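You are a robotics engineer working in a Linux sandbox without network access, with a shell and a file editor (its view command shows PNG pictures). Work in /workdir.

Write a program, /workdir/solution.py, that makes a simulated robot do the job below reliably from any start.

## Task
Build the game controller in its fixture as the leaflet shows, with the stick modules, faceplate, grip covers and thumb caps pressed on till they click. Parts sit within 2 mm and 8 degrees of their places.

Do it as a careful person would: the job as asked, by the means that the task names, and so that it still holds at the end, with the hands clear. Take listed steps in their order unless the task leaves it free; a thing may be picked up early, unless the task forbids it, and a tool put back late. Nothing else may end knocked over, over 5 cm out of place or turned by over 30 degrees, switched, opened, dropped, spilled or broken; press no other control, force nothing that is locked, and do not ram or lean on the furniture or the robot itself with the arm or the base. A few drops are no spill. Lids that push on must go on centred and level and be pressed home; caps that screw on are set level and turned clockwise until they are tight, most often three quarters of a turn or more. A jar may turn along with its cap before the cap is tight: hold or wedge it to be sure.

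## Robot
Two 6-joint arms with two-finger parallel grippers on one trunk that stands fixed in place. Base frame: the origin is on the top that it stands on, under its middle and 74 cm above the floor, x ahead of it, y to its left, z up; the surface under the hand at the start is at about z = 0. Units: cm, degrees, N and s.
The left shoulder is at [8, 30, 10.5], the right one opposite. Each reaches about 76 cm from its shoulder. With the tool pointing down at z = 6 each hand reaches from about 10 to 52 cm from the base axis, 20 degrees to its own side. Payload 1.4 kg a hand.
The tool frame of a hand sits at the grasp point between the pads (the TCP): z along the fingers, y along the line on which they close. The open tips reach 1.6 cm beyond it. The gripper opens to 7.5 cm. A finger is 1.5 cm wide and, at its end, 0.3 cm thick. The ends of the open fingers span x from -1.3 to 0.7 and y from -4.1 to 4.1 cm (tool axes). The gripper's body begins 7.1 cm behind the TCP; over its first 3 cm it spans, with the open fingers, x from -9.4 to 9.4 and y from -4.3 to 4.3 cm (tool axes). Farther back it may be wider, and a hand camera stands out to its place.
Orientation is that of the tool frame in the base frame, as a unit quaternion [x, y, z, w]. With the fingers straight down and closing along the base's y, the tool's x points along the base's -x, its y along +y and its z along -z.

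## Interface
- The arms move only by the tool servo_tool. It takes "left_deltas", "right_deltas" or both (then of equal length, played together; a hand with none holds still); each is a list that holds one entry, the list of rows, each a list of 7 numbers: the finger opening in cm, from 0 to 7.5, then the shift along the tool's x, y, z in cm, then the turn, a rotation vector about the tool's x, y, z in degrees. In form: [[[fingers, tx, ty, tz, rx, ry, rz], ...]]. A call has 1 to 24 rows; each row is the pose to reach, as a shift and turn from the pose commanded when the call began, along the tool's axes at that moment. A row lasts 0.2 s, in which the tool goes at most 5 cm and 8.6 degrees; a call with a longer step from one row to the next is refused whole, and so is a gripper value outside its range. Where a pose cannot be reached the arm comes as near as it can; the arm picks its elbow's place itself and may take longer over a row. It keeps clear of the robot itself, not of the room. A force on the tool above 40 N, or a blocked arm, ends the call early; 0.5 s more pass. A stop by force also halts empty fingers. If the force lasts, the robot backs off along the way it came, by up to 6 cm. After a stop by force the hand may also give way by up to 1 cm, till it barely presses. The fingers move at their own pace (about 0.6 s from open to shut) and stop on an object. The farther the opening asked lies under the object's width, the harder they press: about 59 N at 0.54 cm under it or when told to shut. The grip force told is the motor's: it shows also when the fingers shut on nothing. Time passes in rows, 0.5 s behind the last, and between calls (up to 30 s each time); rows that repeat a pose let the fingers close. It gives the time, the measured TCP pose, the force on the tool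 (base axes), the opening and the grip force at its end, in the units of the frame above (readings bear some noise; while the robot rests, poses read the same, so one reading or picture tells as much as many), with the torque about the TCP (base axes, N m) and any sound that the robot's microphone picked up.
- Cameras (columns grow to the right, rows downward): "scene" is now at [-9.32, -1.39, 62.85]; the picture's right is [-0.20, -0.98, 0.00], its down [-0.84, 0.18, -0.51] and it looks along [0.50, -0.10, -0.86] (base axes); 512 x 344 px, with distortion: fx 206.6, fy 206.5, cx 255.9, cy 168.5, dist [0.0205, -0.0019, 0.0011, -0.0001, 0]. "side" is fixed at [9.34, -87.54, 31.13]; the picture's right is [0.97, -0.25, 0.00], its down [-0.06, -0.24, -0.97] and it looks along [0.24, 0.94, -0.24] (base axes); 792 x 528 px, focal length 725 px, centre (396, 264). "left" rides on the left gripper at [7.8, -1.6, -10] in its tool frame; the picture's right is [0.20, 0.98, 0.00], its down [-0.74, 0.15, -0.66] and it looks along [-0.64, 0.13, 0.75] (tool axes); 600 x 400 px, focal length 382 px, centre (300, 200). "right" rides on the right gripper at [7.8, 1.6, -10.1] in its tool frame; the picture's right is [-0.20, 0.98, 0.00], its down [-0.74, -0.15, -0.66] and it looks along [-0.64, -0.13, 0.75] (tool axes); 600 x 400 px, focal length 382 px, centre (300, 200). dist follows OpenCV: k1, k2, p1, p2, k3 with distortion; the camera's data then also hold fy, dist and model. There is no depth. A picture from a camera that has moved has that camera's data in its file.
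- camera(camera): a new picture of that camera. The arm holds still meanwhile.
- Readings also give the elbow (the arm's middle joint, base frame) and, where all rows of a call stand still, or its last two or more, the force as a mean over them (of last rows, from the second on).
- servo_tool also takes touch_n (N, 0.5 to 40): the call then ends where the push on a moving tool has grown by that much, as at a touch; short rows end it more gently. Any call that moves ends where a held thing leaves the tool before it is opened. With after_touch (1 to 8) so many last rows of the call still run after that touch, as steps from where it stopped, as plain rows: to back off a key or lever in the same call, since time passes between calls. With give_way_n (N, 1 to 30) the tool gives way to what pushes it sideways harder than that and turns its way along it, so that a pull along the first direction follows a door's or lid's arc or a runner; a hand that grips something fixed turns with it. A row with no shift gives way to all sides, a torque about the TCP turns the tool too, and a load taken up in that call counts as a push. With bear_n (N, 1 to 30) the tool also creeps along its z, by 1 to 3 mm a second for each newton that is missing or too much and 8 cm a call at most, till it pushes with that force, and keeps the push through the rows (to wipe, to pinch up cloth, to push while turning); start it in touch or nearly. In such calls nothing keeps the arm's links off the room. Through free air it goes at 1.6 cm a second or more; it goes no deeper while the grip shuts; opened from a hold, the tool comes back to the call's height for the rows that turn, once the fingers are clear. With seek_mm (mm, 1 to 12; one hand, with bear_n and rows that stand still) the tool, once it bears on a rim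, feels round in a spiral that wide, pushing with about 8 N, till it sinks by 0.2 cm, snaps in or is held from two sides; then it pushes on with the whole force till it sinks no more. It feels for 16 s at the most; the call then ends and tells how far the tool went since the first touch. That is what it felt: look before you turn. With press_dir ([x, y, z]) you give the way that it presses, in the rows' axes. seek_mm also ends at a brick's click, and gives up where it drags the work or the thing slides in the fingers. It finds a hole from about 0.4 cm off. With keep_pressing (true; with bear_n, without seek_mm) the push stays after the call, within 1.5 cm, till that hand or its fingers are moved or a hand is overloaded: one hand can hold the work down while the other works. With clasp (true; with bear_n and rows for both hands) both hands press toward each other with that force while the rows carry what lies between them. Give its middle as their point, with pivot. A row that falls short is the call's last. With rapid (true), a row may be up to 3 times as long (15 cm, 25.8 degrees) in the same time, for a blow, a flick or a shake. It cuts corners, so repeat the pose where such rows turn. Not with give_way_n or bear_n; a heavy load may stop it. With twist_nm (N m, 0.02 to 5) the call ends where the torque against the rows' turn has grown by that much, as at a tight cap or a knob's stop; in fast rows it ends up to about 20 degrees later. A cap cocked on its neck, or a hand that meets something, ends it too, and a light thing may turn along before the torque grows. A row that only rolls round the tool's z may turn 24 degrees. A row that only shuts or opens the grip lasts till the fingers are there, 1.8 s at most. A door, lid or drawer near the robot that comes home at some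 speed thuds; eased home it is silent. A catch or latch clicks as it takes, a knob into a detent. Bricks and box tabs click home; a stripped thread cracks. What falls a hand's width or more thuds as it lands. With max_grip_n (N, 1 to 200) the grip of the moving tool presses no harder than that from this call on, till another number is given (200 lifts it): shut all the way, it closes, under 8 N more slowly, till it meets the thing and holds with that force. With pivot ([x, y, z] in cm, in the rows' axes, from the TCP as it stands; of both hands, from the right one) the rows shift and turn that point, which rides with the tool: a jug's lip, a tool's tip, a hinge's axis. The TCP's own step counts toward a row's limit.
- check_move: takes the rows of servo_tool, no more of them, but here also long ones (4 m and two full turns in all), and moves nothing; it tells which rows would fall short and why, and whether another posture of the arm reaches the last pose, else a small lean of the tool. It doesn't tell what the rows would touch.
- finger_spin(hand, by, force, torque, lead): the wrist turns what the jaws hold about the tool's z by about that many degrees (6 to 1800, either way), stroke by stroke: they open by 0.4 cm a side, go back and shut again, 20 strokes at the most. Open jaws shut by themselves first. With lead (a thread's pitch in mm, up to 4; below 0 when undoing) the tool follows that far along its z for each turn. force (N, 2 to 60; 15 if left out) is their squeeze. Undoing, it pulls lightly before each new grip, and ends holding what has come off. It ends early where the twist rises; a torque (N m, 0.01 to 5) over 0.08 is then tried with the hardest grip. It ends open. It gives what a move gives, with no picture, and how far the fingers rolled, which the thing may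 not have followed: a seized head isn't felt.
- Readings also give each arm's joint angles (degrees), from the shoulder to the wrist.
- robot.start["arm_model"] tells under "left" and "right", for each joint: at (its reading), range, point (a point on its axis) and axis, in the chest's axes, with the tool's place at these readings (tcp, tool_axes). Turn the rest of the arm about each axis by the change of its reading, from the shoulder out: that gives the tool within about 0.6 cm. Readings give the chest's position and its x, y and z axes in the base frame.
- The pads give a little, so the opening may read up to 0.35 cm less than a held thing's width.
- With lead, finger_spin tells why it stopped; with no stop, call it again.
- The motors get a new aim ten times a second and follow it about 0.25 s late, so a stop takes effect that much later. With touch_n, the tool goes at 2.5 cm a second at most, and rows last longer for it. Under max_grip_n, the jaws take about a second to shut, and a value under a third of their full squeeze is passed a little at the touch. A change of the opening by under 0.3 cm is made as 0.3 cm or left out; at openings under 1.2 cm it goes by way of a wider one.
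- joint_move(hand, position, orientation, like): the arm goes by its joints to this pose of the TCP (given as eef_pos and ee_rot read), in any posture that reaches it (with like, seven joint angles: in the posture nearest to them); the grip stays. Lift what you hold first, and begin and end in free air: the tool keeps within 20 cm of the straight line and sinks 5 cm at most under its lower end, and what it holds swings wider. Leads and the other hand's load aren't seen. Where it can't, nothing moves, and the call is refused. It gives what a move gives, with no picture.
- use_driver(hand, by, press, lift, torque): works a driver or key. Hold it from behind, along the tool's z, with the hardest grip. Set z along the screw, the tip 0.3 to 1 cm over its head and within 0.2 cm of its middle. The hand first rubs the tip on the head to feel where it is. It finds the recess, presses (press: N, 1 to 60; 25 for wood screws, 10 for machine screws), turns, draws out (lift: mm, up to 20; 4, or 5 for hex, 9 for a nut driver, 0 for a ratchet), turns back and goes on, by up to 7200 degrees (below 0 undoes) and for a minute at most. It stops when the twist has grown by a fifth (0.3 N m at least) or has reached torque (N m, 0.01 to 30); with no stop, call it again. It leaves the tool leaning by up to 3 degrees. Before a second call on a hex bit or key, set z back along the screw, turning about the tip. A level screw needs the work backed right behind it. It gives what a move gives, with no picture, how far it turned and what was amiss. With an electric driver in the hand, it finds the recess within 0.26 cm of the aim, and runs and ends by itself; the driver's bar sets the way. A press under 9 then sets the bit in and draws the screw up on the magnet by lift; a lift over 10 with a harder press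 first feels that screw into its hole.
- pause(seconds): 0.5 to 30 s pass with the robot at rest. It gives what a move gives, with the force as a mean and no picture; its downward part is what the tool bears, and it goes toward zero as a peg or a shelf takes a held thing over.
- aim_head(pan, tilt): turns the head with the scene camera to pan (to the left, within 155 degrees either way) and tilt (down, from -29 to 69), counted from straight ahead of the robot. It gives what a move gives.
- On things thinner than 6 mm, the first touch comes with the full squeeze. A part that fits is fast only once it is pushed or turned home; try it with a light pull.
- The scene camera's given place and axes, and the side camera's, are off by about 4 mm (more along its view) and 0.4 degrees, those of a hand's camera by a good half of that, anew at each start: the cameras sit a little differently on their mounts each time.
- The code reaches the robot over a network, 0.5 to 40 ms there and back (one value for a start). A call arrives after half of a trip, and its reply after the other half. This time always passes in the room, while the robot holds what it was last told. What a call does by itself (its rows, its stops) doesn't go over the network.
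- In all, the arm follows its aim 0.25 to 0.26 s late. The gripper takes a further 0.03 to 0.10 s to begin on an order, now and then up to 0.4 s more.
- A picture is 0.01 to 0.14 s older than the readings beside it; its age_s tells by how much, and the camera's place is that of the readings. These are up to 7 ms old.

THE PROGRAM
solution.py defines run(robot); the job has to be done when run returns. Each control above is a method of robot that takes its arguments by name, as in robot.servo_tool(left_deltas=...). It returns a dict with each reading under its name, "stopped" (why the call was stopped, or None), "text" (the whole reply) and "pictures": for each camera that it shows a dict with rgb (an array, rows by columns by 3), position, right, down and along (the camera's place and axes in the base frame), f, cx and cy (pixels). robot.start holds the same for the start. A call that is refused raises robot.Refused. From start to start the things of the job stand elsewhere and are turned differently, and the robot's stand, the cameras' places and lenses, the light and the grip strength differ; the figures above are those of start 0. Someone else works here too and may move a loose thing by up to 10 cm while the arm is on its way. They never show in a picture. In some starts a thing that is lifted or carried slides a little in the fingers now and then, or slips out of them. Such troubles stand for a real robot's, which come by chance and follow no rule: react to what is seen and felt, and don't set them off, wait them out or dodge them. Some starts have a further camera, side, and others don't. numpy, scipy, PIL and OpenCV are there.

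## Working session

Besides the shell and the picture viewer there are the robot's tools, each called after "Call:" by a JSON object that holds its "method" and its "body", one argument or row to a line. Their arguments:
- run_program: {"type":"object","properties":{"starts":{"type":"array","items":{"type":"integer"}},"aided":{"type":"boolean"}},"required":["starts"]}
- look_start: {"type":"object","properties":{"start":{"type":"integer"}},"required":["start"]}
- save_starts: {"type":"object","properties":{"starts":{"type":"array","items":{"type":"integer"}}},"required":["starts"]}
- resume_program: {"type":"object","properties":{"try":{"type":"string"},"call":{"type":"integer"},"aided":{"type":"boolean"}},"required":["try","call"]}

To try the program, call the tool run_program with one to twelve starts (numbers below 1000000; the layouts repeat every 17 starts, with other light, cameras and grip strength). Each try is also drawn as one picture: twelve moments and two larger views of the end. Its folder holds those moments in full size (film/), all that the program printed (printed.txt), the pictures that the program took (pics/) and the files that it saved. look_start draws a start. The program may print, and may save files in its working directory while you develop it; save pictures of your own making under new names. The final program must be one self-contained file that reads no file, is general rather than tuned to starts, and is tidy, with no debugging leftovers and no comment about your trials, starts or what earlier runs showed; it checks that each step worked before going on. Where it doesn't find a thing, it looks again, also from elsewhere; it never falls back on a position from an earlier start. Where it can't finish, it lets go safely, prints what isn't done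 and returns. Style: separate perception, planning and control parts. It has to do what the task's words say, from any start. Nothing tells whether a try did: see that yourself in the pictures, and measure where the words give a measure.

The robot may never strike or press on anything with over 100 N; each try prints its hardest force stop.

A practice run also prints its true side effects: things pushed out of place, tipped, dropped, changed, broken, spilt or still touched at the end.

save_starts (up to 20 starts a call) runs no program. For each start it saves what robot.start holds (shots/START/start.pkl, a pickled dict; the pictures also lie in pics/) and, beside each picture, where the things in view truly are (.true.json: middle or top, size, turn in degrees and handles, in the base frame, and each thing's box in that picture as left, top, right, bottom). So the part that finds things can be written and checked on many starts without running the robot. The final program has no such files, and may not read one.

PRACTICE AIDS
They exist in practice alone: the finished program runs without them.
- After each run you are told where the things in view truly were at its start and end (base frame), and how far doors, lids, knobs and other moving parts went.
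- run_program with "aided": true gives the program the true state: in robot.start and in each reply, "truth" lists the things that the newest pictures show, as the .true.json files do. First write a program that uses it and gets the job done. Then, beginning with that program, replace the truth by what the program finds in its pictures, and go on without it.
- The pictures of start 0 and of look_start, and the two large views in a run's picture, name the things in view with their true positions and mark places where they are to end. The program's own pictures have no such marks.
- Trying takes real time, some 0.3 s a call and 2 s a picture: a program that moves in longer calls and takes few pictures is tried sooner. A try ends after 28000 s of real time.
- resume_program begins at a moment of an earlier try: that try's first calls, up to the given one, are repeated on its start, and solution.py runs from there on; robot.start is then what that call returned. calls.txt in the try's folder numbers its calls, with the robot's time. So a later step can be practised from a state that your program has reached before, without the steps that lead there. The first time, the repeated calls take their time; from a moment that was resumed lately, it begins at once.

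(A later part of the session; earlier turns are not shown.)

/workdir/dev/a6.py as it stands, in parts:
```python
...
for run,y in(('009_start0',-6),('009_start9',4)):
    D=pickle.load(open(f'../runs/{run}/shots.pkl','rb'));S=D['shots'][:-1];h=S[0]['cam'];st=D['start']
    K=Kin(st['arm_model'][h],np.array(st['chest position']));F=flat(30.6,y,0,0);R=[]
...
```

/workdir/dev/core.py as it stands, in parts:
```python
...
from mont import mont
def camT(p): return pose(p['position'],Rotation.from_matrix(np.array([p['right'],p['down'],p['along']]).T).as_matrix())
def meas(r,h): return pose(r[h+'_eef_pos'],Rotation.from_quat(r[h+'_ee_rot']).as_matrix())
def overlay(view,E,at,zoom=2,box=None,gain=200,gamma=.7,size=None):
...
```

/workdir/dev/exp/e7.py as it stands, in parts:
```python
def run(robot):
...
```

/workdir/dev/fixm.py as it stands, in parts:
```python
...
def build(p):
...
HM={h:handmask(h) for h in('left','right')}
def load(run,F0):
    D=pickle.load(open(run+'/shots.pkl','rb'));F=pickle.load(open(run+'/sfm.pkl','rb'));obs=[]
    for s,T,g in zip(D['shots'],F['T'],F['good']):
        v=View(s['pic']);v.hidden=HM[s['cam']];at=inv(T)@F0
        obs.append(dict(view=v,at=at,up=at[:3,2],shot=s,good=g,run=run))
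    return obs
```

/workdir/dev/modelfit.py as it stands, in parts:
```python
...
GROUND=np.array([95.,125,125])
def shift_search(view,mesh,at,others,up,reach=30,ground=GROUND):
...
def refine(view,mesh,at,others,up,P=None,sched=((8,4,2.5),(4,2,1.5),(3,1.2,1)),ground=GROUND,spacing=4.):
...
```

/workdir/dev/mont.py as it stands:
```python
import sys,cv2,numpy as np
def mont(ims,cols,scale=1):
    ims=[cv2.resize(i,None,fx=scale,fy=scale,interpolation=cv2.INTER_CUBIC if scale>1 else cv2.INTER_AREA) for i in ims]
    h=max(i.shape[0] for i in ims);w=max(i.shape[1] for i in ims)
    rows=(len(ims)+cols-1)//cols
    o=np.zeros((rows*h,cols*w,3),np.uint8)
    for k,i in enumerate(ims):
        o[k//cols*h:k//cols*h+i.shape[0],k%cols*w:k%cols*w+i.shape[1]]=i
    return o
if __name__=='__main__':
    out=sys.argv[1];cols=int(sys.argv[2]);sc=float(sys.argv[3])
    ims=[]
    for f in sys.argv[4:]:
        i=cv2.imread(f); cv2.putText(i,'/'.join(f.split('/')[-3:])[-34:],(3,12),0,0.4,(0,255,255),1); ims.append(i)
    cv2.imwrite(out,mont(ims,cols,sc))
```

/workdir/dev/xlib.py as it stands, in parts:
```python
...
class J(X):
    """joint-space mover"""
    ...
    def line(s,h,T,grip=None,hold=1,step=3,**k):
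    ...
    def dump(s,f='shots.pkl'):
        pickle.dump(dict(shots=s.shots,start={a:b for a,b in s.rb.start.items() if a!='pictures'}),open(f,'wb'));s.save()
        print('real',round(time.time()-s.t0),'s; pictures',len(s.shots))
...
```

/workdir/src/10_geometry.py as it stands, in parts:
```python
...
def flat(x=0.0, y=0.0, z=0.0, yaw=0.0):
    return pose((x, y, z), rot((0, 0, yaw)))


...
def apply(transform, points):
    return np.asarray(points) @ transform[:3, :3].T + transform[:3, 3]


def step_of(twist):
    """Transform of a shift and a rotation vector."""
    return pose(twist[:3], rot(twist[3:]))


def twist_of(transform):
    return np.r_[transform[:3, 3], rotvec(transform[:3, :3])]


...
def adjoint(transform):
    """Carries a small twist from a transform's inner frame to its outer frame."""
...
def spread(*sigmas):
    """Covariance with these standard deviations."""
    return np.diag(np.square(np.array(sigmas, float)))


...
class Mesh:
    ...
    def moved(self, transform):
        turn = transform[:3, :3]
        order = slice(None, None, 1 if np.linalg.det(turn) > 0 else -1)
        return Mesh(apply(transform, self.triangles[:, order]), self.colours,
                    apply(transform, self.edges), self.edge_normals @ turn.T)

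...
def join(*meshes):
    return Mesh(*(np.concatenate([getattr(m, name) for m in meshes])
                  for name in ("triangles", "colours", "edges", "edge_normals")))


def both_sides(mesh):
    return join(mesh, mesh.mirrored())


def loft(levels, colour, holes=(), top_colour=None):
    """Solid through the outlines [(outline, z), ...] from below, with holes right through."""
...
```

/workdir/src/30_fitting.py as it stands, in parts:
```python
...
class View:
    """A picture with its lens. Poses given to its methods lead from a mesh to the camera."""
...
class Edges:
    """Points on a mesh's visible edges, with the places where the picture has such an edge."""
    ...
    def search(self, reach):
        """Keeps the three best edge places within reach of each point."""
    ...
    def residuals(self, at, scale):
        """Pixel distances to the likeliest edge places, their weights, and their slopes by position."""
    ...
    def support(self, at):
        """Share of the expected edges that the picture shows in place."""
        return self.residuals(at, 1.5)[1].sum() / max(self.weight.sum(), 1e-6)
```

View /workdir/dev/v/a.png

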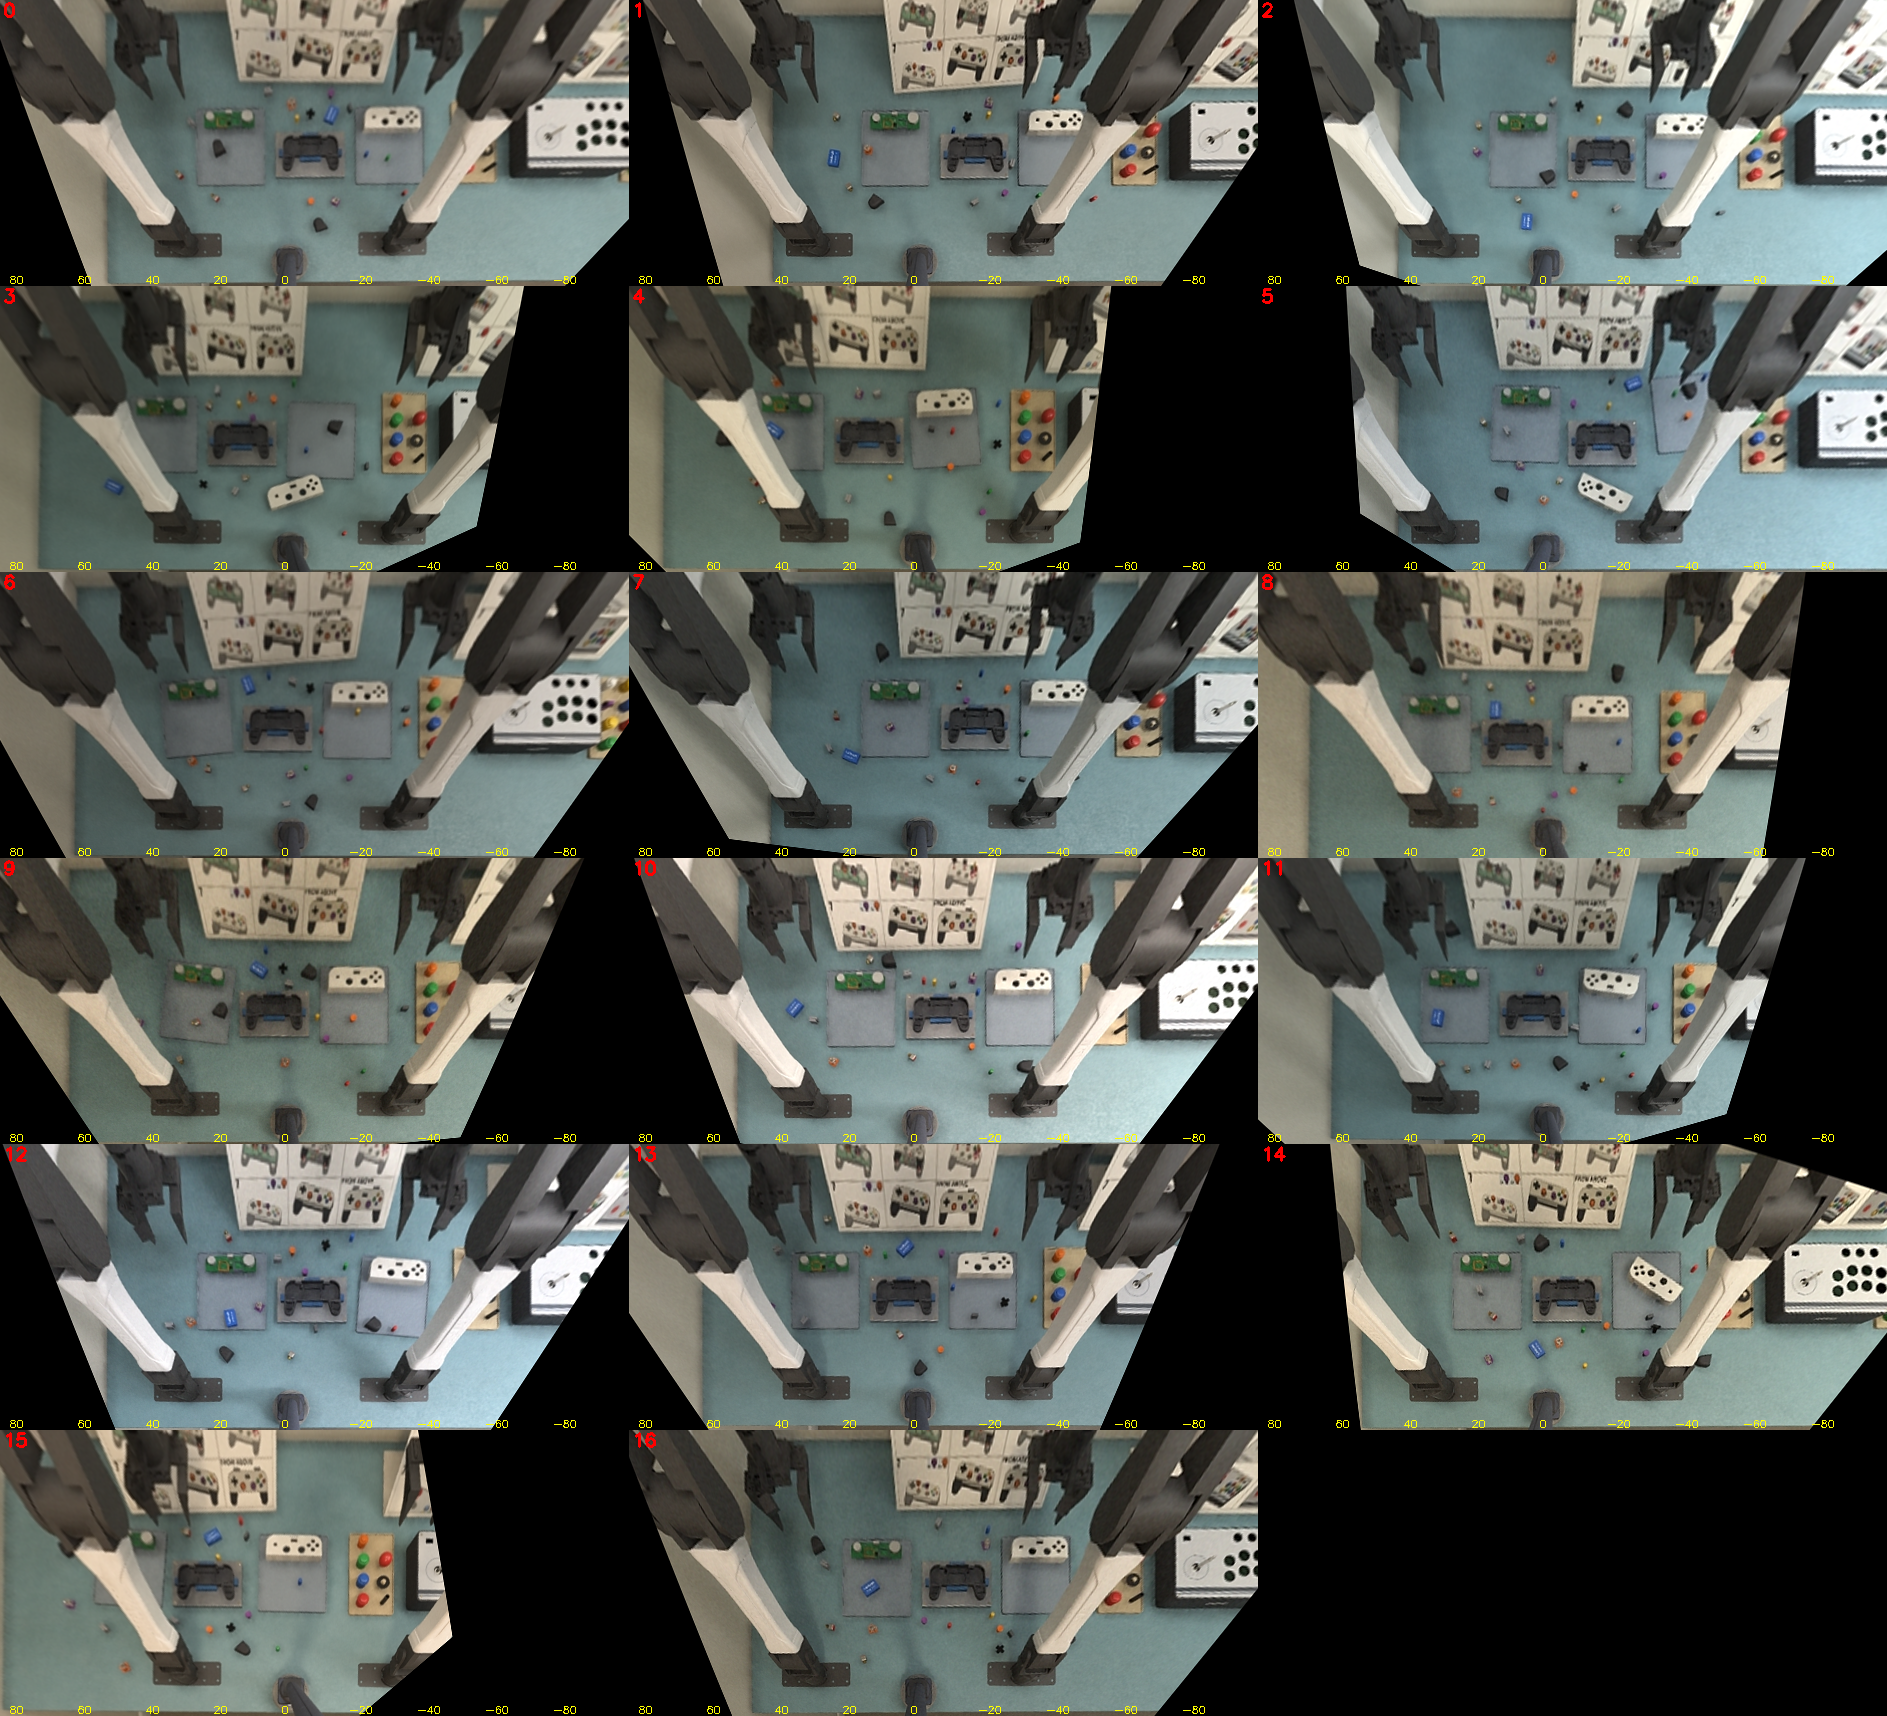

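```bash
cd /workdir/dev && cat > g1.py <<'EOF'
from core import *
o=[]
for run in('007_start0','007_start9'):
    D=pickle.load(open(f'../runs/{run}/shots.pkl','rb'))
    for i,s in enumerate(D['shots']):
        if s['tag']=='other':
            oh='left' if s['cam']=='right' else 'right'
            im=s['pic']['rgb'][::-1,::-1,::-1];im=(255*np.clip(im/150,0,1)**.7).astype(np.uint8).copy()
            c=apply(inv(meas(s['r'],oh)),s['pic']['position'])
            cv2.putText(im,f'{run[-1]}:{i} cam in tool {np.round(c,0)} w{s["r"][oh+"_grip_width"]}',(3,14),0,.5,(0,255,255),1);o.append(im)
print(len(o));cv2.imwrite('v/a.png',mont(o[:12],3))
EOF
python3 g1.py
```

```text
24
```

View /workdir/dev/v/a.png

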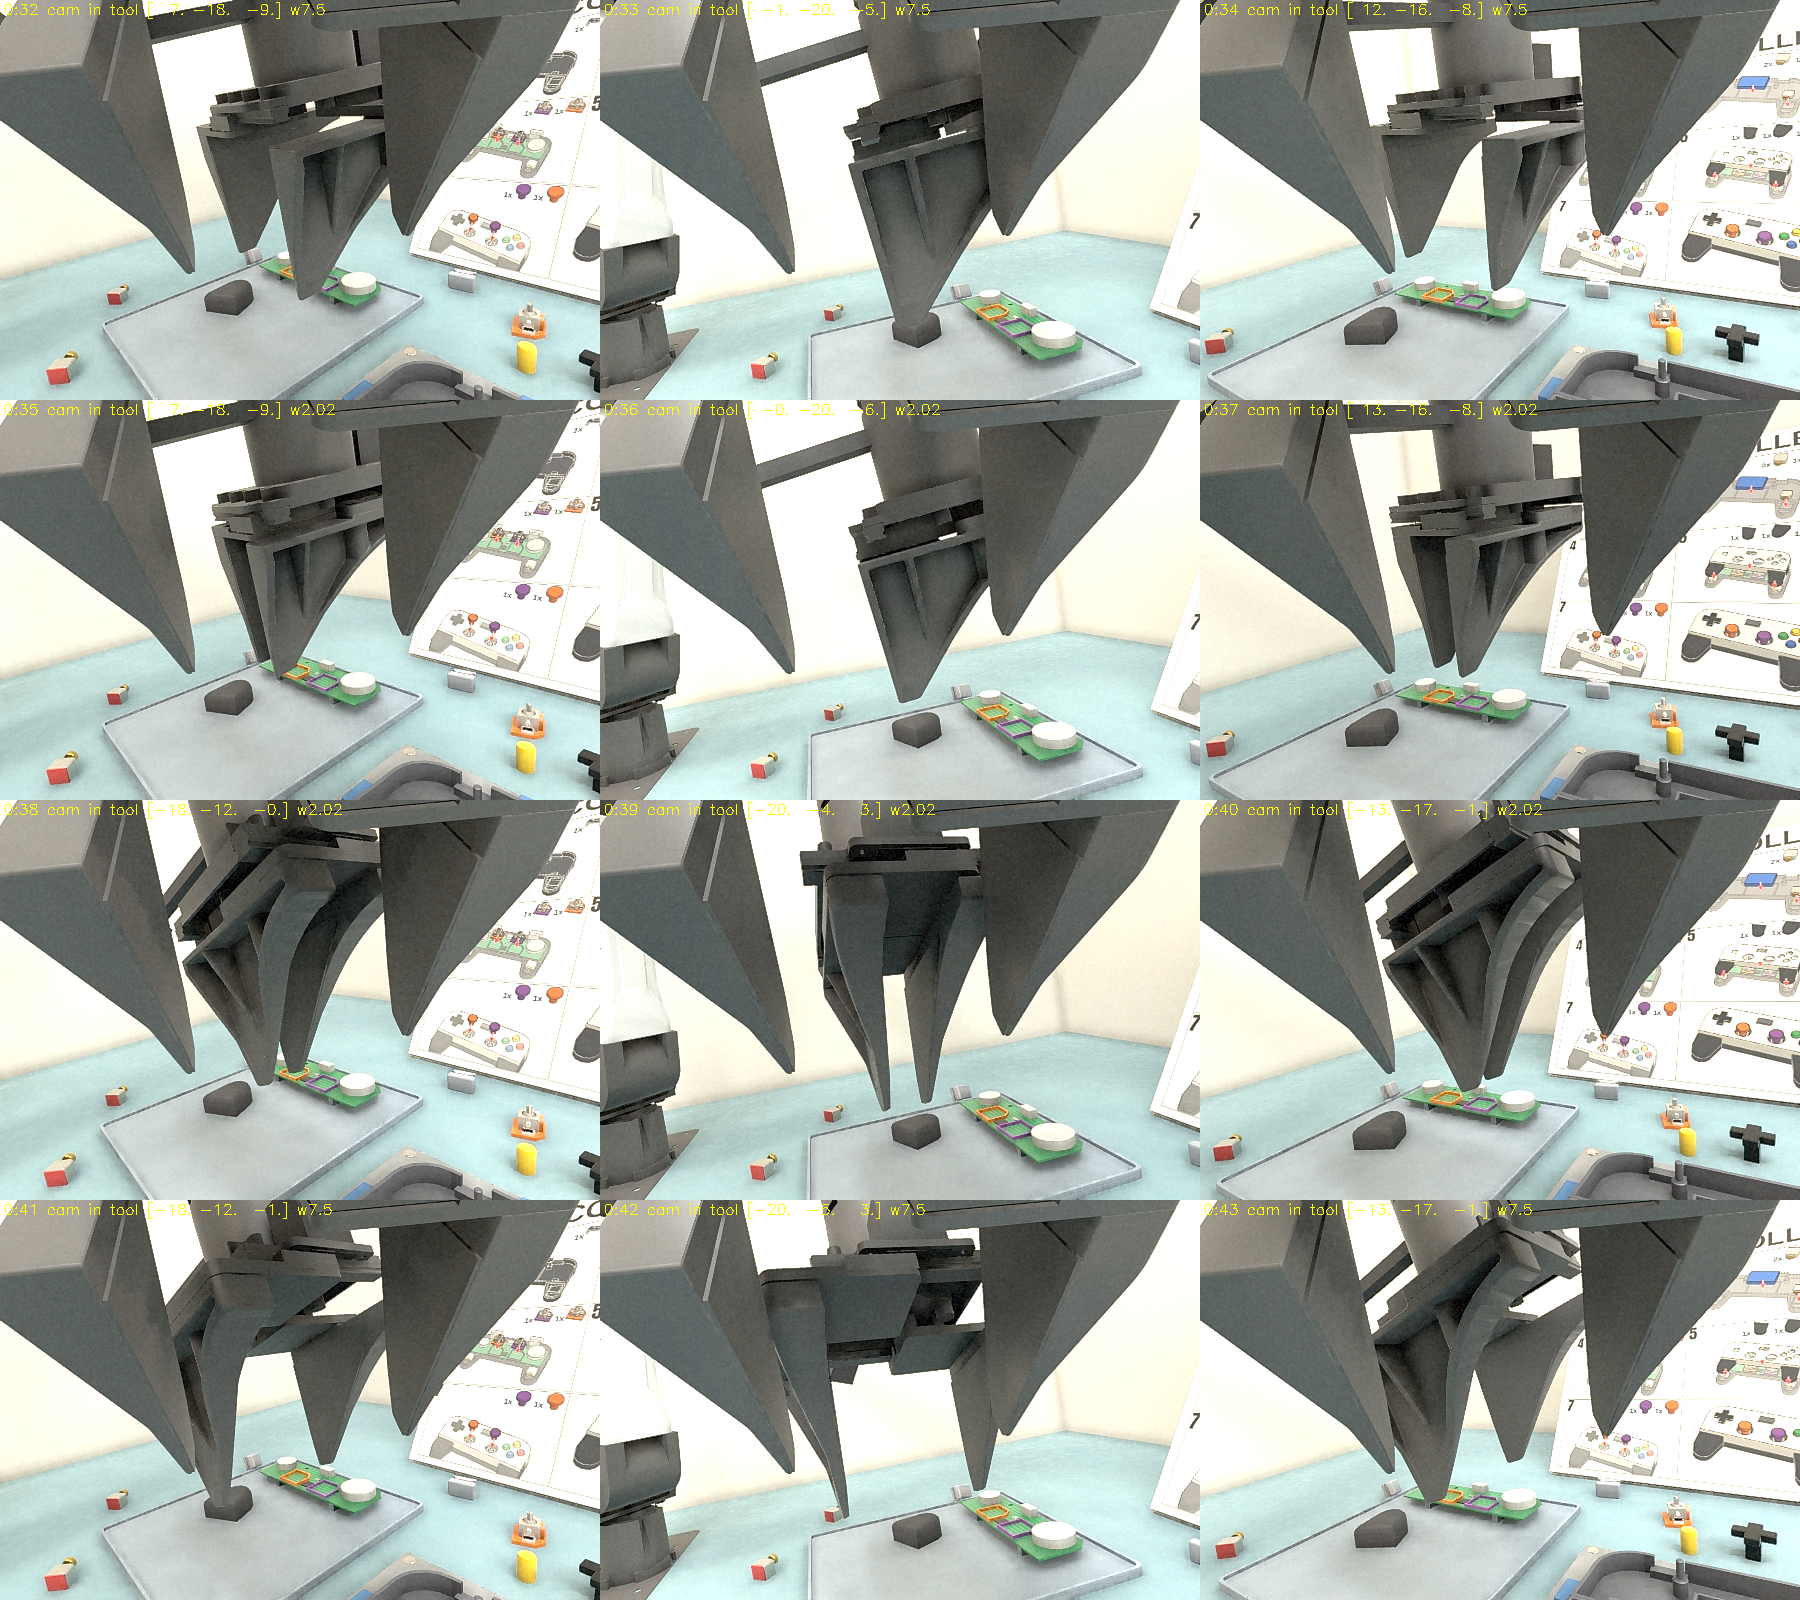

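```bash
cd /workdir/dev && cat >> modelfit.py <<'EOF'
def fit_groups(build,p,free,groups,iters=3,sched=(4,2,1.5),prior=.3,verbose=True,spacing=3.,priors={}):
    """groups: dicts at, W, obs=[dict(view, arg, rel(optional: camera<-group frame is rel@at), others, up, ground)]"""
    p0=dict(p);pr=np.array([priors.get(k,prior) for k in free])
    for it in range(iters):
        cache={}
        for g in groups:
            g.setdefault('at0',g['at'].copy())
            for o in g['obs']:
                a=o.get('arg')
                if a not in cache:
                    b=(lambda q:build(q)) if a is None else (lambda q:build(q,a))
                    mesh=b(p);cache[a]=mesh,np.array([(b({**p,k:p[k]+1e-3}).edges-mesh.edges)/1e-3 for k in free])
                mesh,D=cache[a];o['at']=o.get('rel',np.eye(4))@g['at']
                E=o['E']=Edges(o['view'],mesh,o['at'],o.get('others',[]),o.get('up',o['at'][:3,2]),o.get('ground',GROUND),spacing)
                if len(E.edge)>5: E.search(sched[0]);o['D']=D[:,E.edge,0]*(1-E.share)+D[:,E.edge,1]*E.share
        for s in np.geomspace(sched[1],sched[2],5):
            A=np.diag(1/pr**2);b=np.array([p[k]-p0[k] for k in free])/pr**2;back=[];sq=0;sw=0
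            for g in groups:
                W=g.get('W',np.eye(6)*1e-1);H=W.copy();gg=W@twist_of(inv(g['at0'])@g['at']);B=np.zeros((6,len(free)))
                for o in g['obs']:
                    E=o['E']
                    if len(E.edge)<=5: continue
                    d,w,sl=E.residuals(o['at'],s);J=np.c_[sl,np.cross(E.points,sl)*DEG];Jp=np.einsum('knj,nj->nk',o['D'],sl)
                    H+=(J.T*w)@J;B+=(J.T*w)@Jp;gg+=(J.T*w)@d;A+=(Jp.T*w)@Jp;b+=(Jp.T*w)@d;sq+=w@d**2;sw+=w.sum()
                Hi=np.linalg.inv(H);A-=B.T@Hi@B;b-=B.T@Hi@gg;back.append((g,Hi,B,gg))
            dp=-np.linalg.solve(A,b)
            for k,v in zip(free,dp): p[k]+=v
            for g,Hi,B,gg in back:
                g['at']=g['at']@step_of(-Hi@(gg+B@dp))
                for o in g['obs']:
                    o['at']=o.get('rel',np.eye(4))@g['at']
                    if len(o['E'].edge)>5: o['E'].points=o['E'].points+np.einsum('k,knj->nj',dp,o['D'])
    sd=np.sqrt(np.diag(np.linalg.inv(A)))
    if verbose:
        print('rms',round(np.sqrt(sq/sw),3),'support',np.round(np.mean([o['E'].support(o['at']) for g in groups for o in g['obs'] if len(o['E'].edge)>5]),3))
        if verbose>1: print(', '.join(f'{k}={p[k]:.3f}'+(f'(?{s:.2f})' if s>.02 else '') for k,s in zip(free,sd)))
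    return p
EOF
cat > g2.py <<'EOF'
from fixm import *
ZS=[1.6,1.45,0,-1.5,-3,-4.2,-5.2,-6,-7.1]
FP=dict(zt=1.6,zb=-7.1,f0=.3,f1=.4,f2=.65,f8=1.9,b0=-.45,b1=-.6,b2=-1.3,b3=-2.1,b4=-3.1,b5=-4.3,b6=-5.9,b7=-7.8,b8=-9.3,y0=0.,yz=-.01,yx=0.,
  t0=.25,t1=.3,t2=.6,t8=2.2,u0=.25,u1=.3,u2=.6,u3=.9,u4=1.2,u5=1.5,u6=1.7,u7=1.9,u8=2.2)
def finger(p):
    L=[]
    for i,z in enumerate(ZS):
        z=p['zt'] if i==0 else p['zt']-.15 if i==1 else p['zb'] if i==8 else z
        k=z/-7.1
        f=p[f'f{i}'] if i<3 else p['f2']+(p['f8']-p['f2'])*k;t=p[f't{i}'] if i<3 else p['t2']+(p['t8']-p['t2'])*k
        b=p[f'b{i}'];u=p[f'u{i}'];y=lambda x:p['y0']+p['yz']*(z-1.6)+p['yx']*x
        L.append((np.array([(b,y(b)),(f,y(f)),(f,y(f)+t),(b,y(b)+u)]),z))
    return loft(L[::-1],(45,45,45))
def hand(p,w):
    m=both_sides(finger(p).moved(flat(0,w/2)));k=m.edges[:,:,2].max(1)>-6.9;m.edges=m.edges[k];m.edge_normals=m.edge_normals[k];return m
def groups():
    G=[]
    for run in('007_start0','007_start9'):
        D=pickle.load(open(f'../runs/{run}/shots.pkl','rb'))
        for h in('left','right'):
            S=[s for s in D['shots'] if s['tag']=='finger' and s['cam']==h];at=inv(camT(S[0]['pic']))@meas(S[0]['r'],h)
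            G.append(dict(kind='own',h=h,at=at,W=np.linalg.inv(adjoint(inv(at))@spread(.03,.03,.04,.04,.04,.04)@adjoint(inv(at)).T),obs=[dict(view=View(s['pic']),arg=s['r'][h+'_grip_width'],up=-at[:3,2],ground=np.array([120.,130,130])) for s in S]))
        for s in D['shots']:
            if s['tag']!='other': continue
            oh='left' if s['cam']=='right' else 'right';at=inv(camT(s['pic']))@meas(s['r'],oh);v=View(s['pic']);v.hidden=cv2.erode(HM[s['cam']].astype(np.uint8),np.ones((15,15)))>0
            G.append(dict(kind='other',at=at,W=np.diag([.3]*3+[.1]*3),obs=[dict(view=v,arg=s['r'][oh+'_grip_width'],up=-at[:3,2],ground=np.array([150.,150,150]))]))
    return G
if __name__=='__main__':
    G=groups();p=dict(FP);o=[]
    print([o['arg'] for o in G[0]['obs']])
    for g in G:
        for ob in g['obs']:
            m=hand(p,ob['arg'])
            if g['kind']=='other': g['at']=shift_search(ob['view'],m,g['at'],[],ob['up'],50,ob['ground'])
            ob['E']=Edges(ob['view'],m,g['at'],[],ob['up'],ob['ground'])
    for g in G[:2]: o+=[overlay(ob['view'],[ob['E']],[g['at']],1,gain=150) for ob in g['obs'][::3]]
    o+=[overlay(g['obs'][0]['view'],[g['obs'][0]['E']],[g['at']],1,gain=150) for g in G[2:14:2]]
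    cv2.imwrite('v/a.png',mont(o,3))
EOF
python3 g2.py
```

```text
[7.5, 6.01, 4.49, 3.0, 1.99, 1.2, 0.0, 7.5]
```

View /workdir/dev/v/a.png

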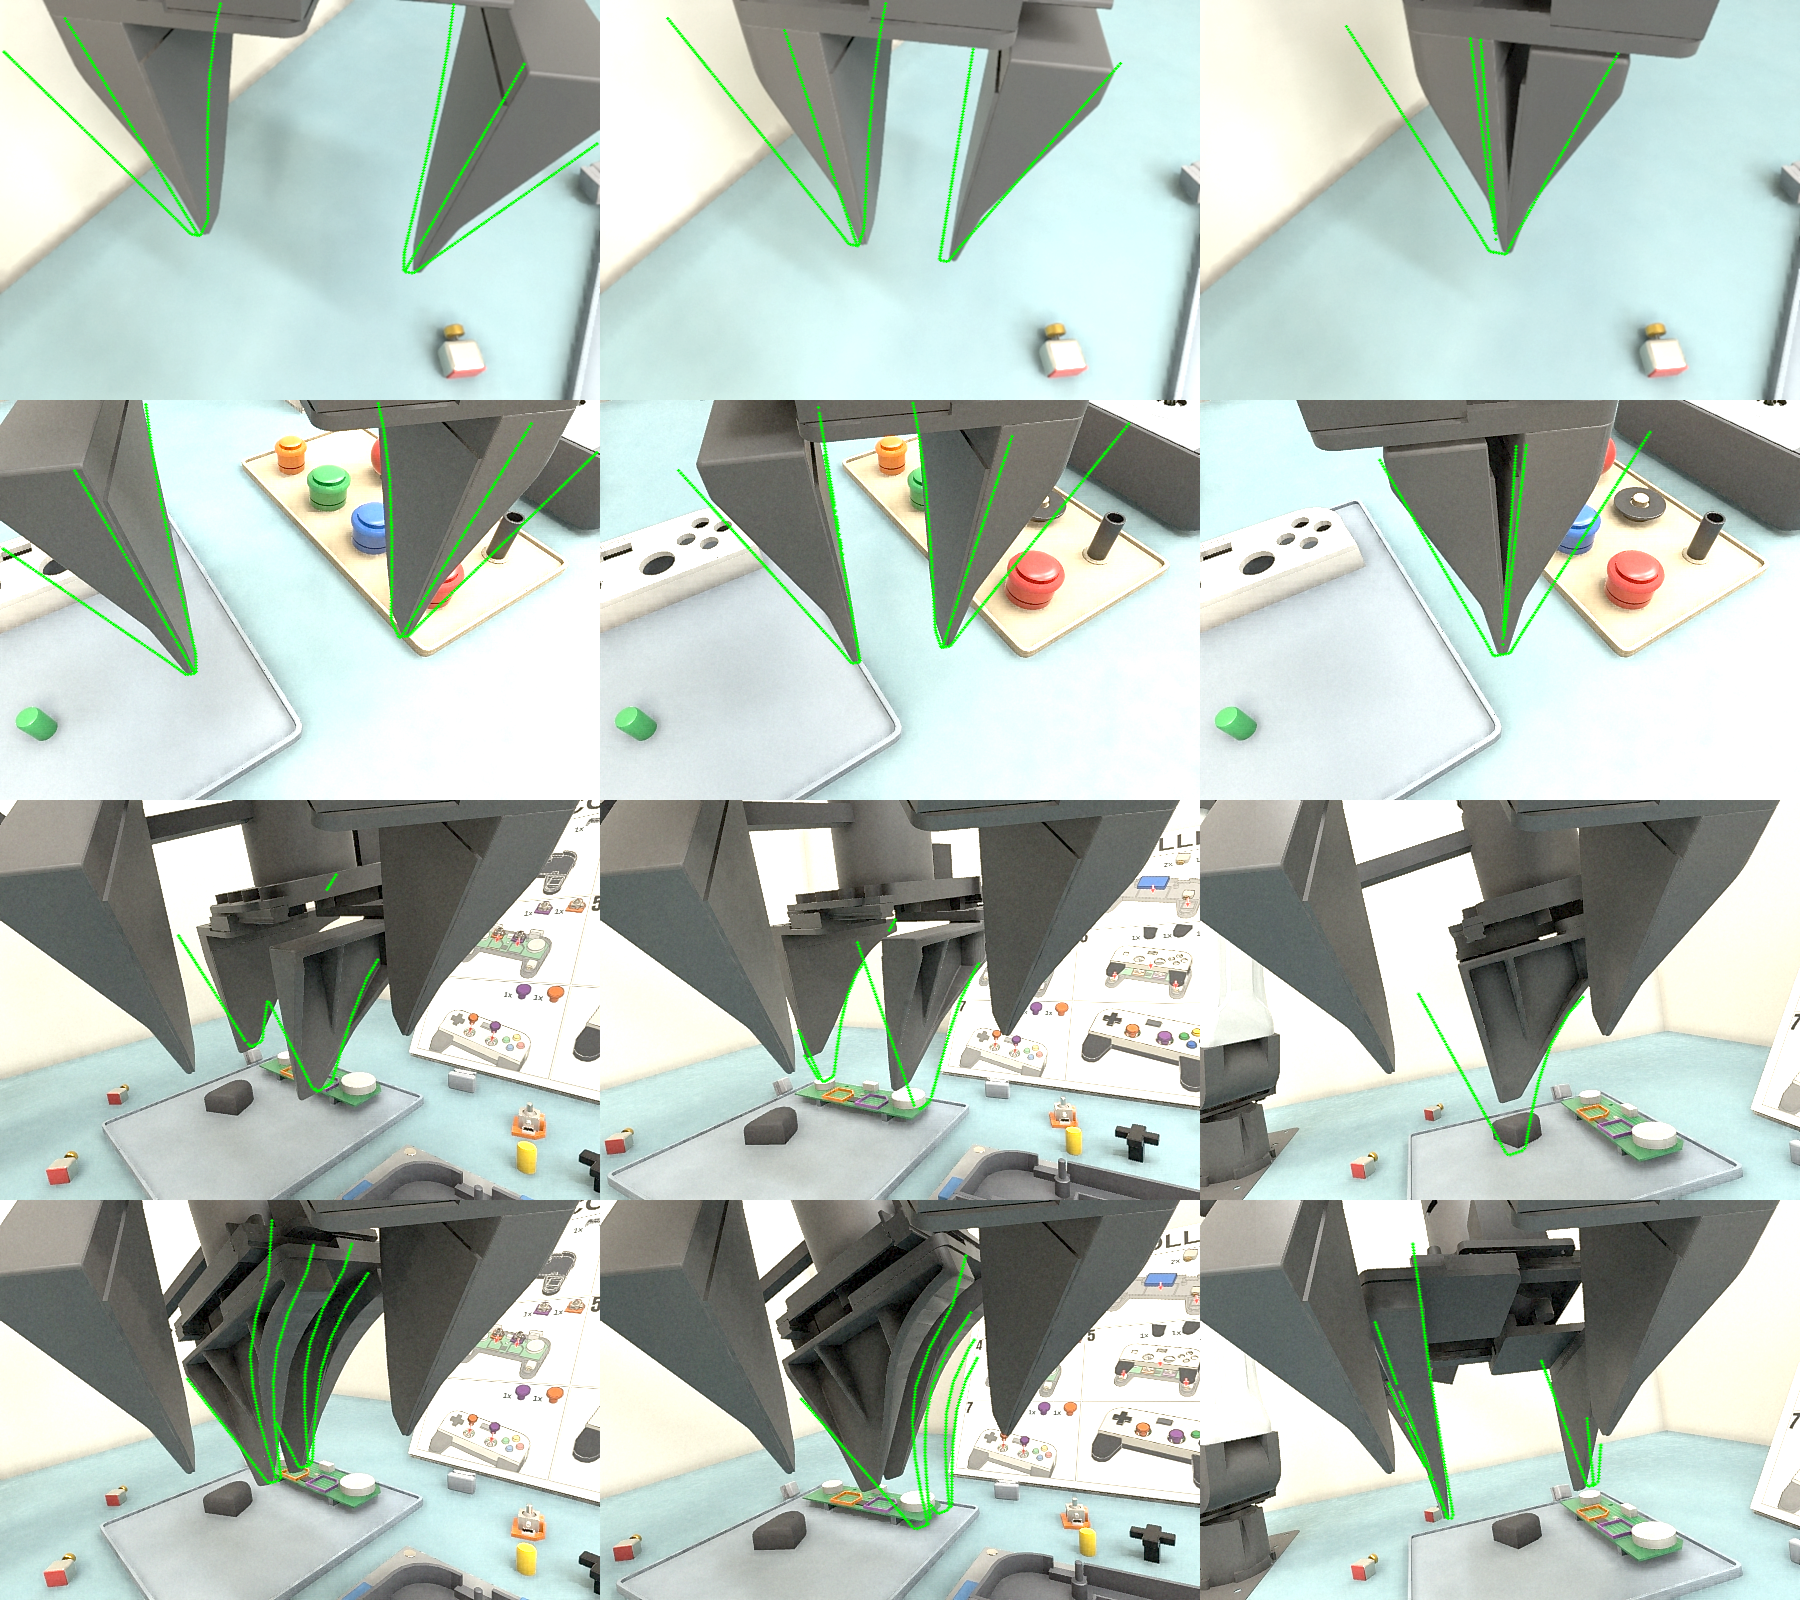

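```bash
cd /workdir/dev && cat > g3.py <<'EOF'
from g2 import *
import g2
G=groups();p=dict(FP);p.update(f0=.25,f1=.35,f2=.45,f8=.85,t0=.15,t1=.2,t2=.33,t8=1.9,u0=.15,u1=.2,u2=.33,u3=.7,u4=1.1,u5=1.35,u6=1.5,u7=1.7,u8=1.9,yz=-.02,zb=-6.6,b0=-.5,b1=-.65,b2=-1.45,b3=-2.3,b4=-3.3,b5=-4.5,b6=-6.2,b7=-8)
own=[g for g in G if g['kind']=='own'];oth=[g for g in G if g['kind']=='other']
for g in own:
    for ob in g['obs']:
        v=ob['view'];v.hidden=np.zeros((400,600),bool);v.hidden[330:]=True
fr=['zt','f0','f2','f8','t0','t2','t8','y0','yz','yx','b0','b2','b3','b4','b5']
for sc in((20,12,6),(14,8,4),(8,4,2)): p=fit_groups(hand,p,fr,own,2,sc,prior=.05,spacing=5.,verbose=2)
for g in oth:
    ob=g['obs'][0];m=hand(p,ob['arg'])
    g['at']=shift_search(ob['view'],m,g['at'],[],ob['up'],30,ob['ground'])
    g['at'],ob['E'],_=refine(ob['view'],m,g['at'],[],ob['up'],spread(.5,.5,.5,2,2,2),((14,8,4),(8,4,2)),ob['ground'])
o=[]
for g in G[:2]: o+=[overlay(ob['view'],[ob['E']],[g['at']],1,gain=150) for ob in g['obs'][::3]]
o+=[overlay(g['obs'][0]['view'],[g['obs'][0]['E']],[g['at']],1,gain=150) for g in G[2:14:2]]
cv2.imwrite('v/a.png',mont(o,3,.8));pickle.dump((p,[g['at'] for g in G]),open('g3.pkl','wb'))
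EOF
python3 g3.py
```

```text
rms 1.44 support 0.512
zt=1.414, f0=0.133(?0.03), f2=0.219, f8=0.679, t0=0.150(?0.05), t2=0.317, t8=2.381, y0=0.008, yz=-0.040, yx=0.021, b0=-0.538(?0.04), b2=-2.063, b3=-3.133, b4=-4.139(?0.02), b5=-4.577(?0.04)
rms 1.155 support 0.542
zt=1.347, f0=0.093(?0.04), f2=0.132, f8=0.676, t0=0.150(?0.05), t2=0.354, t8=2.359, y0=-0.006, yz=-0.043, yx=0.013, b0=-0.544(?0.04), b2=-2.144, b3=-3.249, b4=-4.374(?0.02), b5=-4.690(?0.04)
rms 0.697 support 0.572
zt=1.339, f0=0.064(?0.04), f2=0.174, f8=0.688, t0=0.150(?0.05), t2=0.300, t8=2.405, y0=-0.016, yz=-0.045, yx=0.009, b0=-0.491(?0.04), b2=-2.093, b3=-3.252, b4=-4.430(?0.02), b5=-4.766(?0.04)
```

View /workdir/dev/v/a.png

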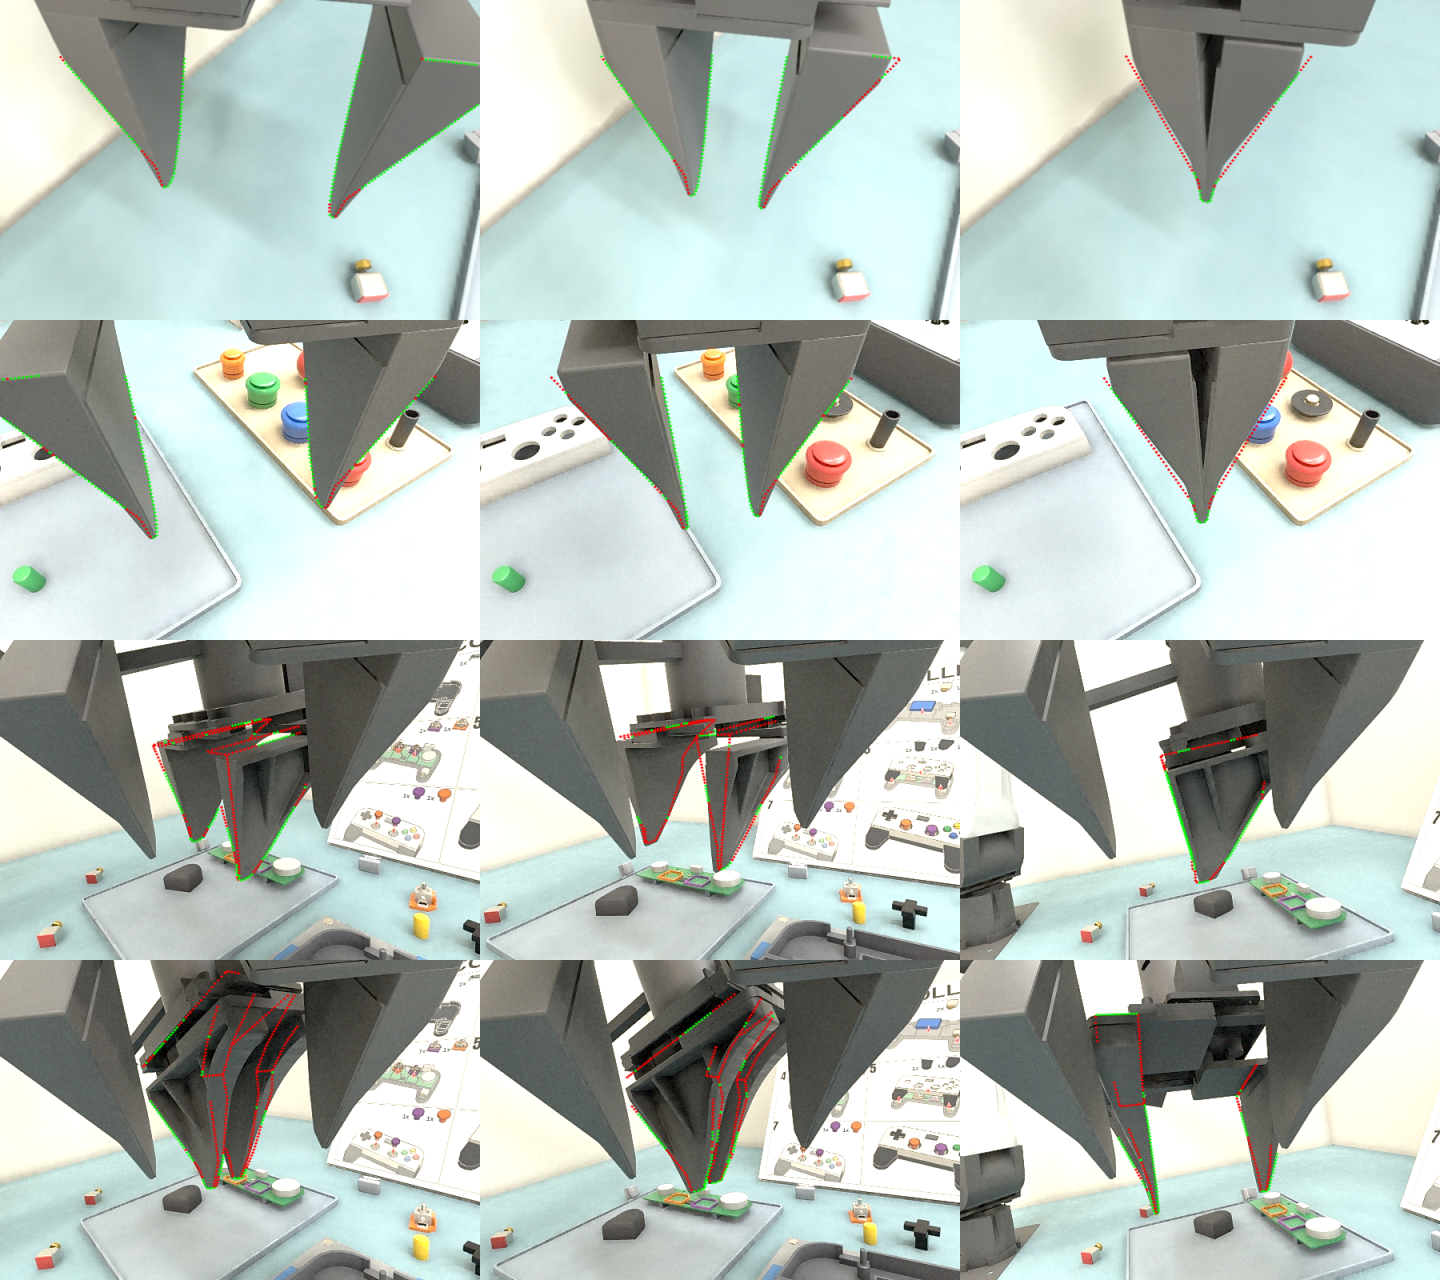

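```bash
cd /workdir/dev && cat > g4.py <<'EOF'
from core import *
D=pickle.load(open('../runs/007_start0/shots.pkl','rb'));S=[s for s in D['shots'] if s['tag']=='finger' and s['cam']=='right']
o=[]
for s in [S[0],S[2],S[4],S[6]]:
    im=s['pic']['rgb'][::-1,::-1,::-1][:300];im=cv2.resize((255*np.clip(im/110,0,1)**.8).astype(np.uint8),None,fx=1.6,fy=1.6,interpolation=cv2.INTER_CUBIC)
    for u in range(0,600,50): cv2.line(im,(int(u*1.6),0),(int(u*1.6),8),(0,0,255));cv2.putText(im,str(u),(int(u*1.6)+2,18),0,.35,(0,0,255))
    o.append(im)
cv2.imwrite('v/a.png',mont(o,2))
EOF
python3 g4.py
```

```text
(no output)
```

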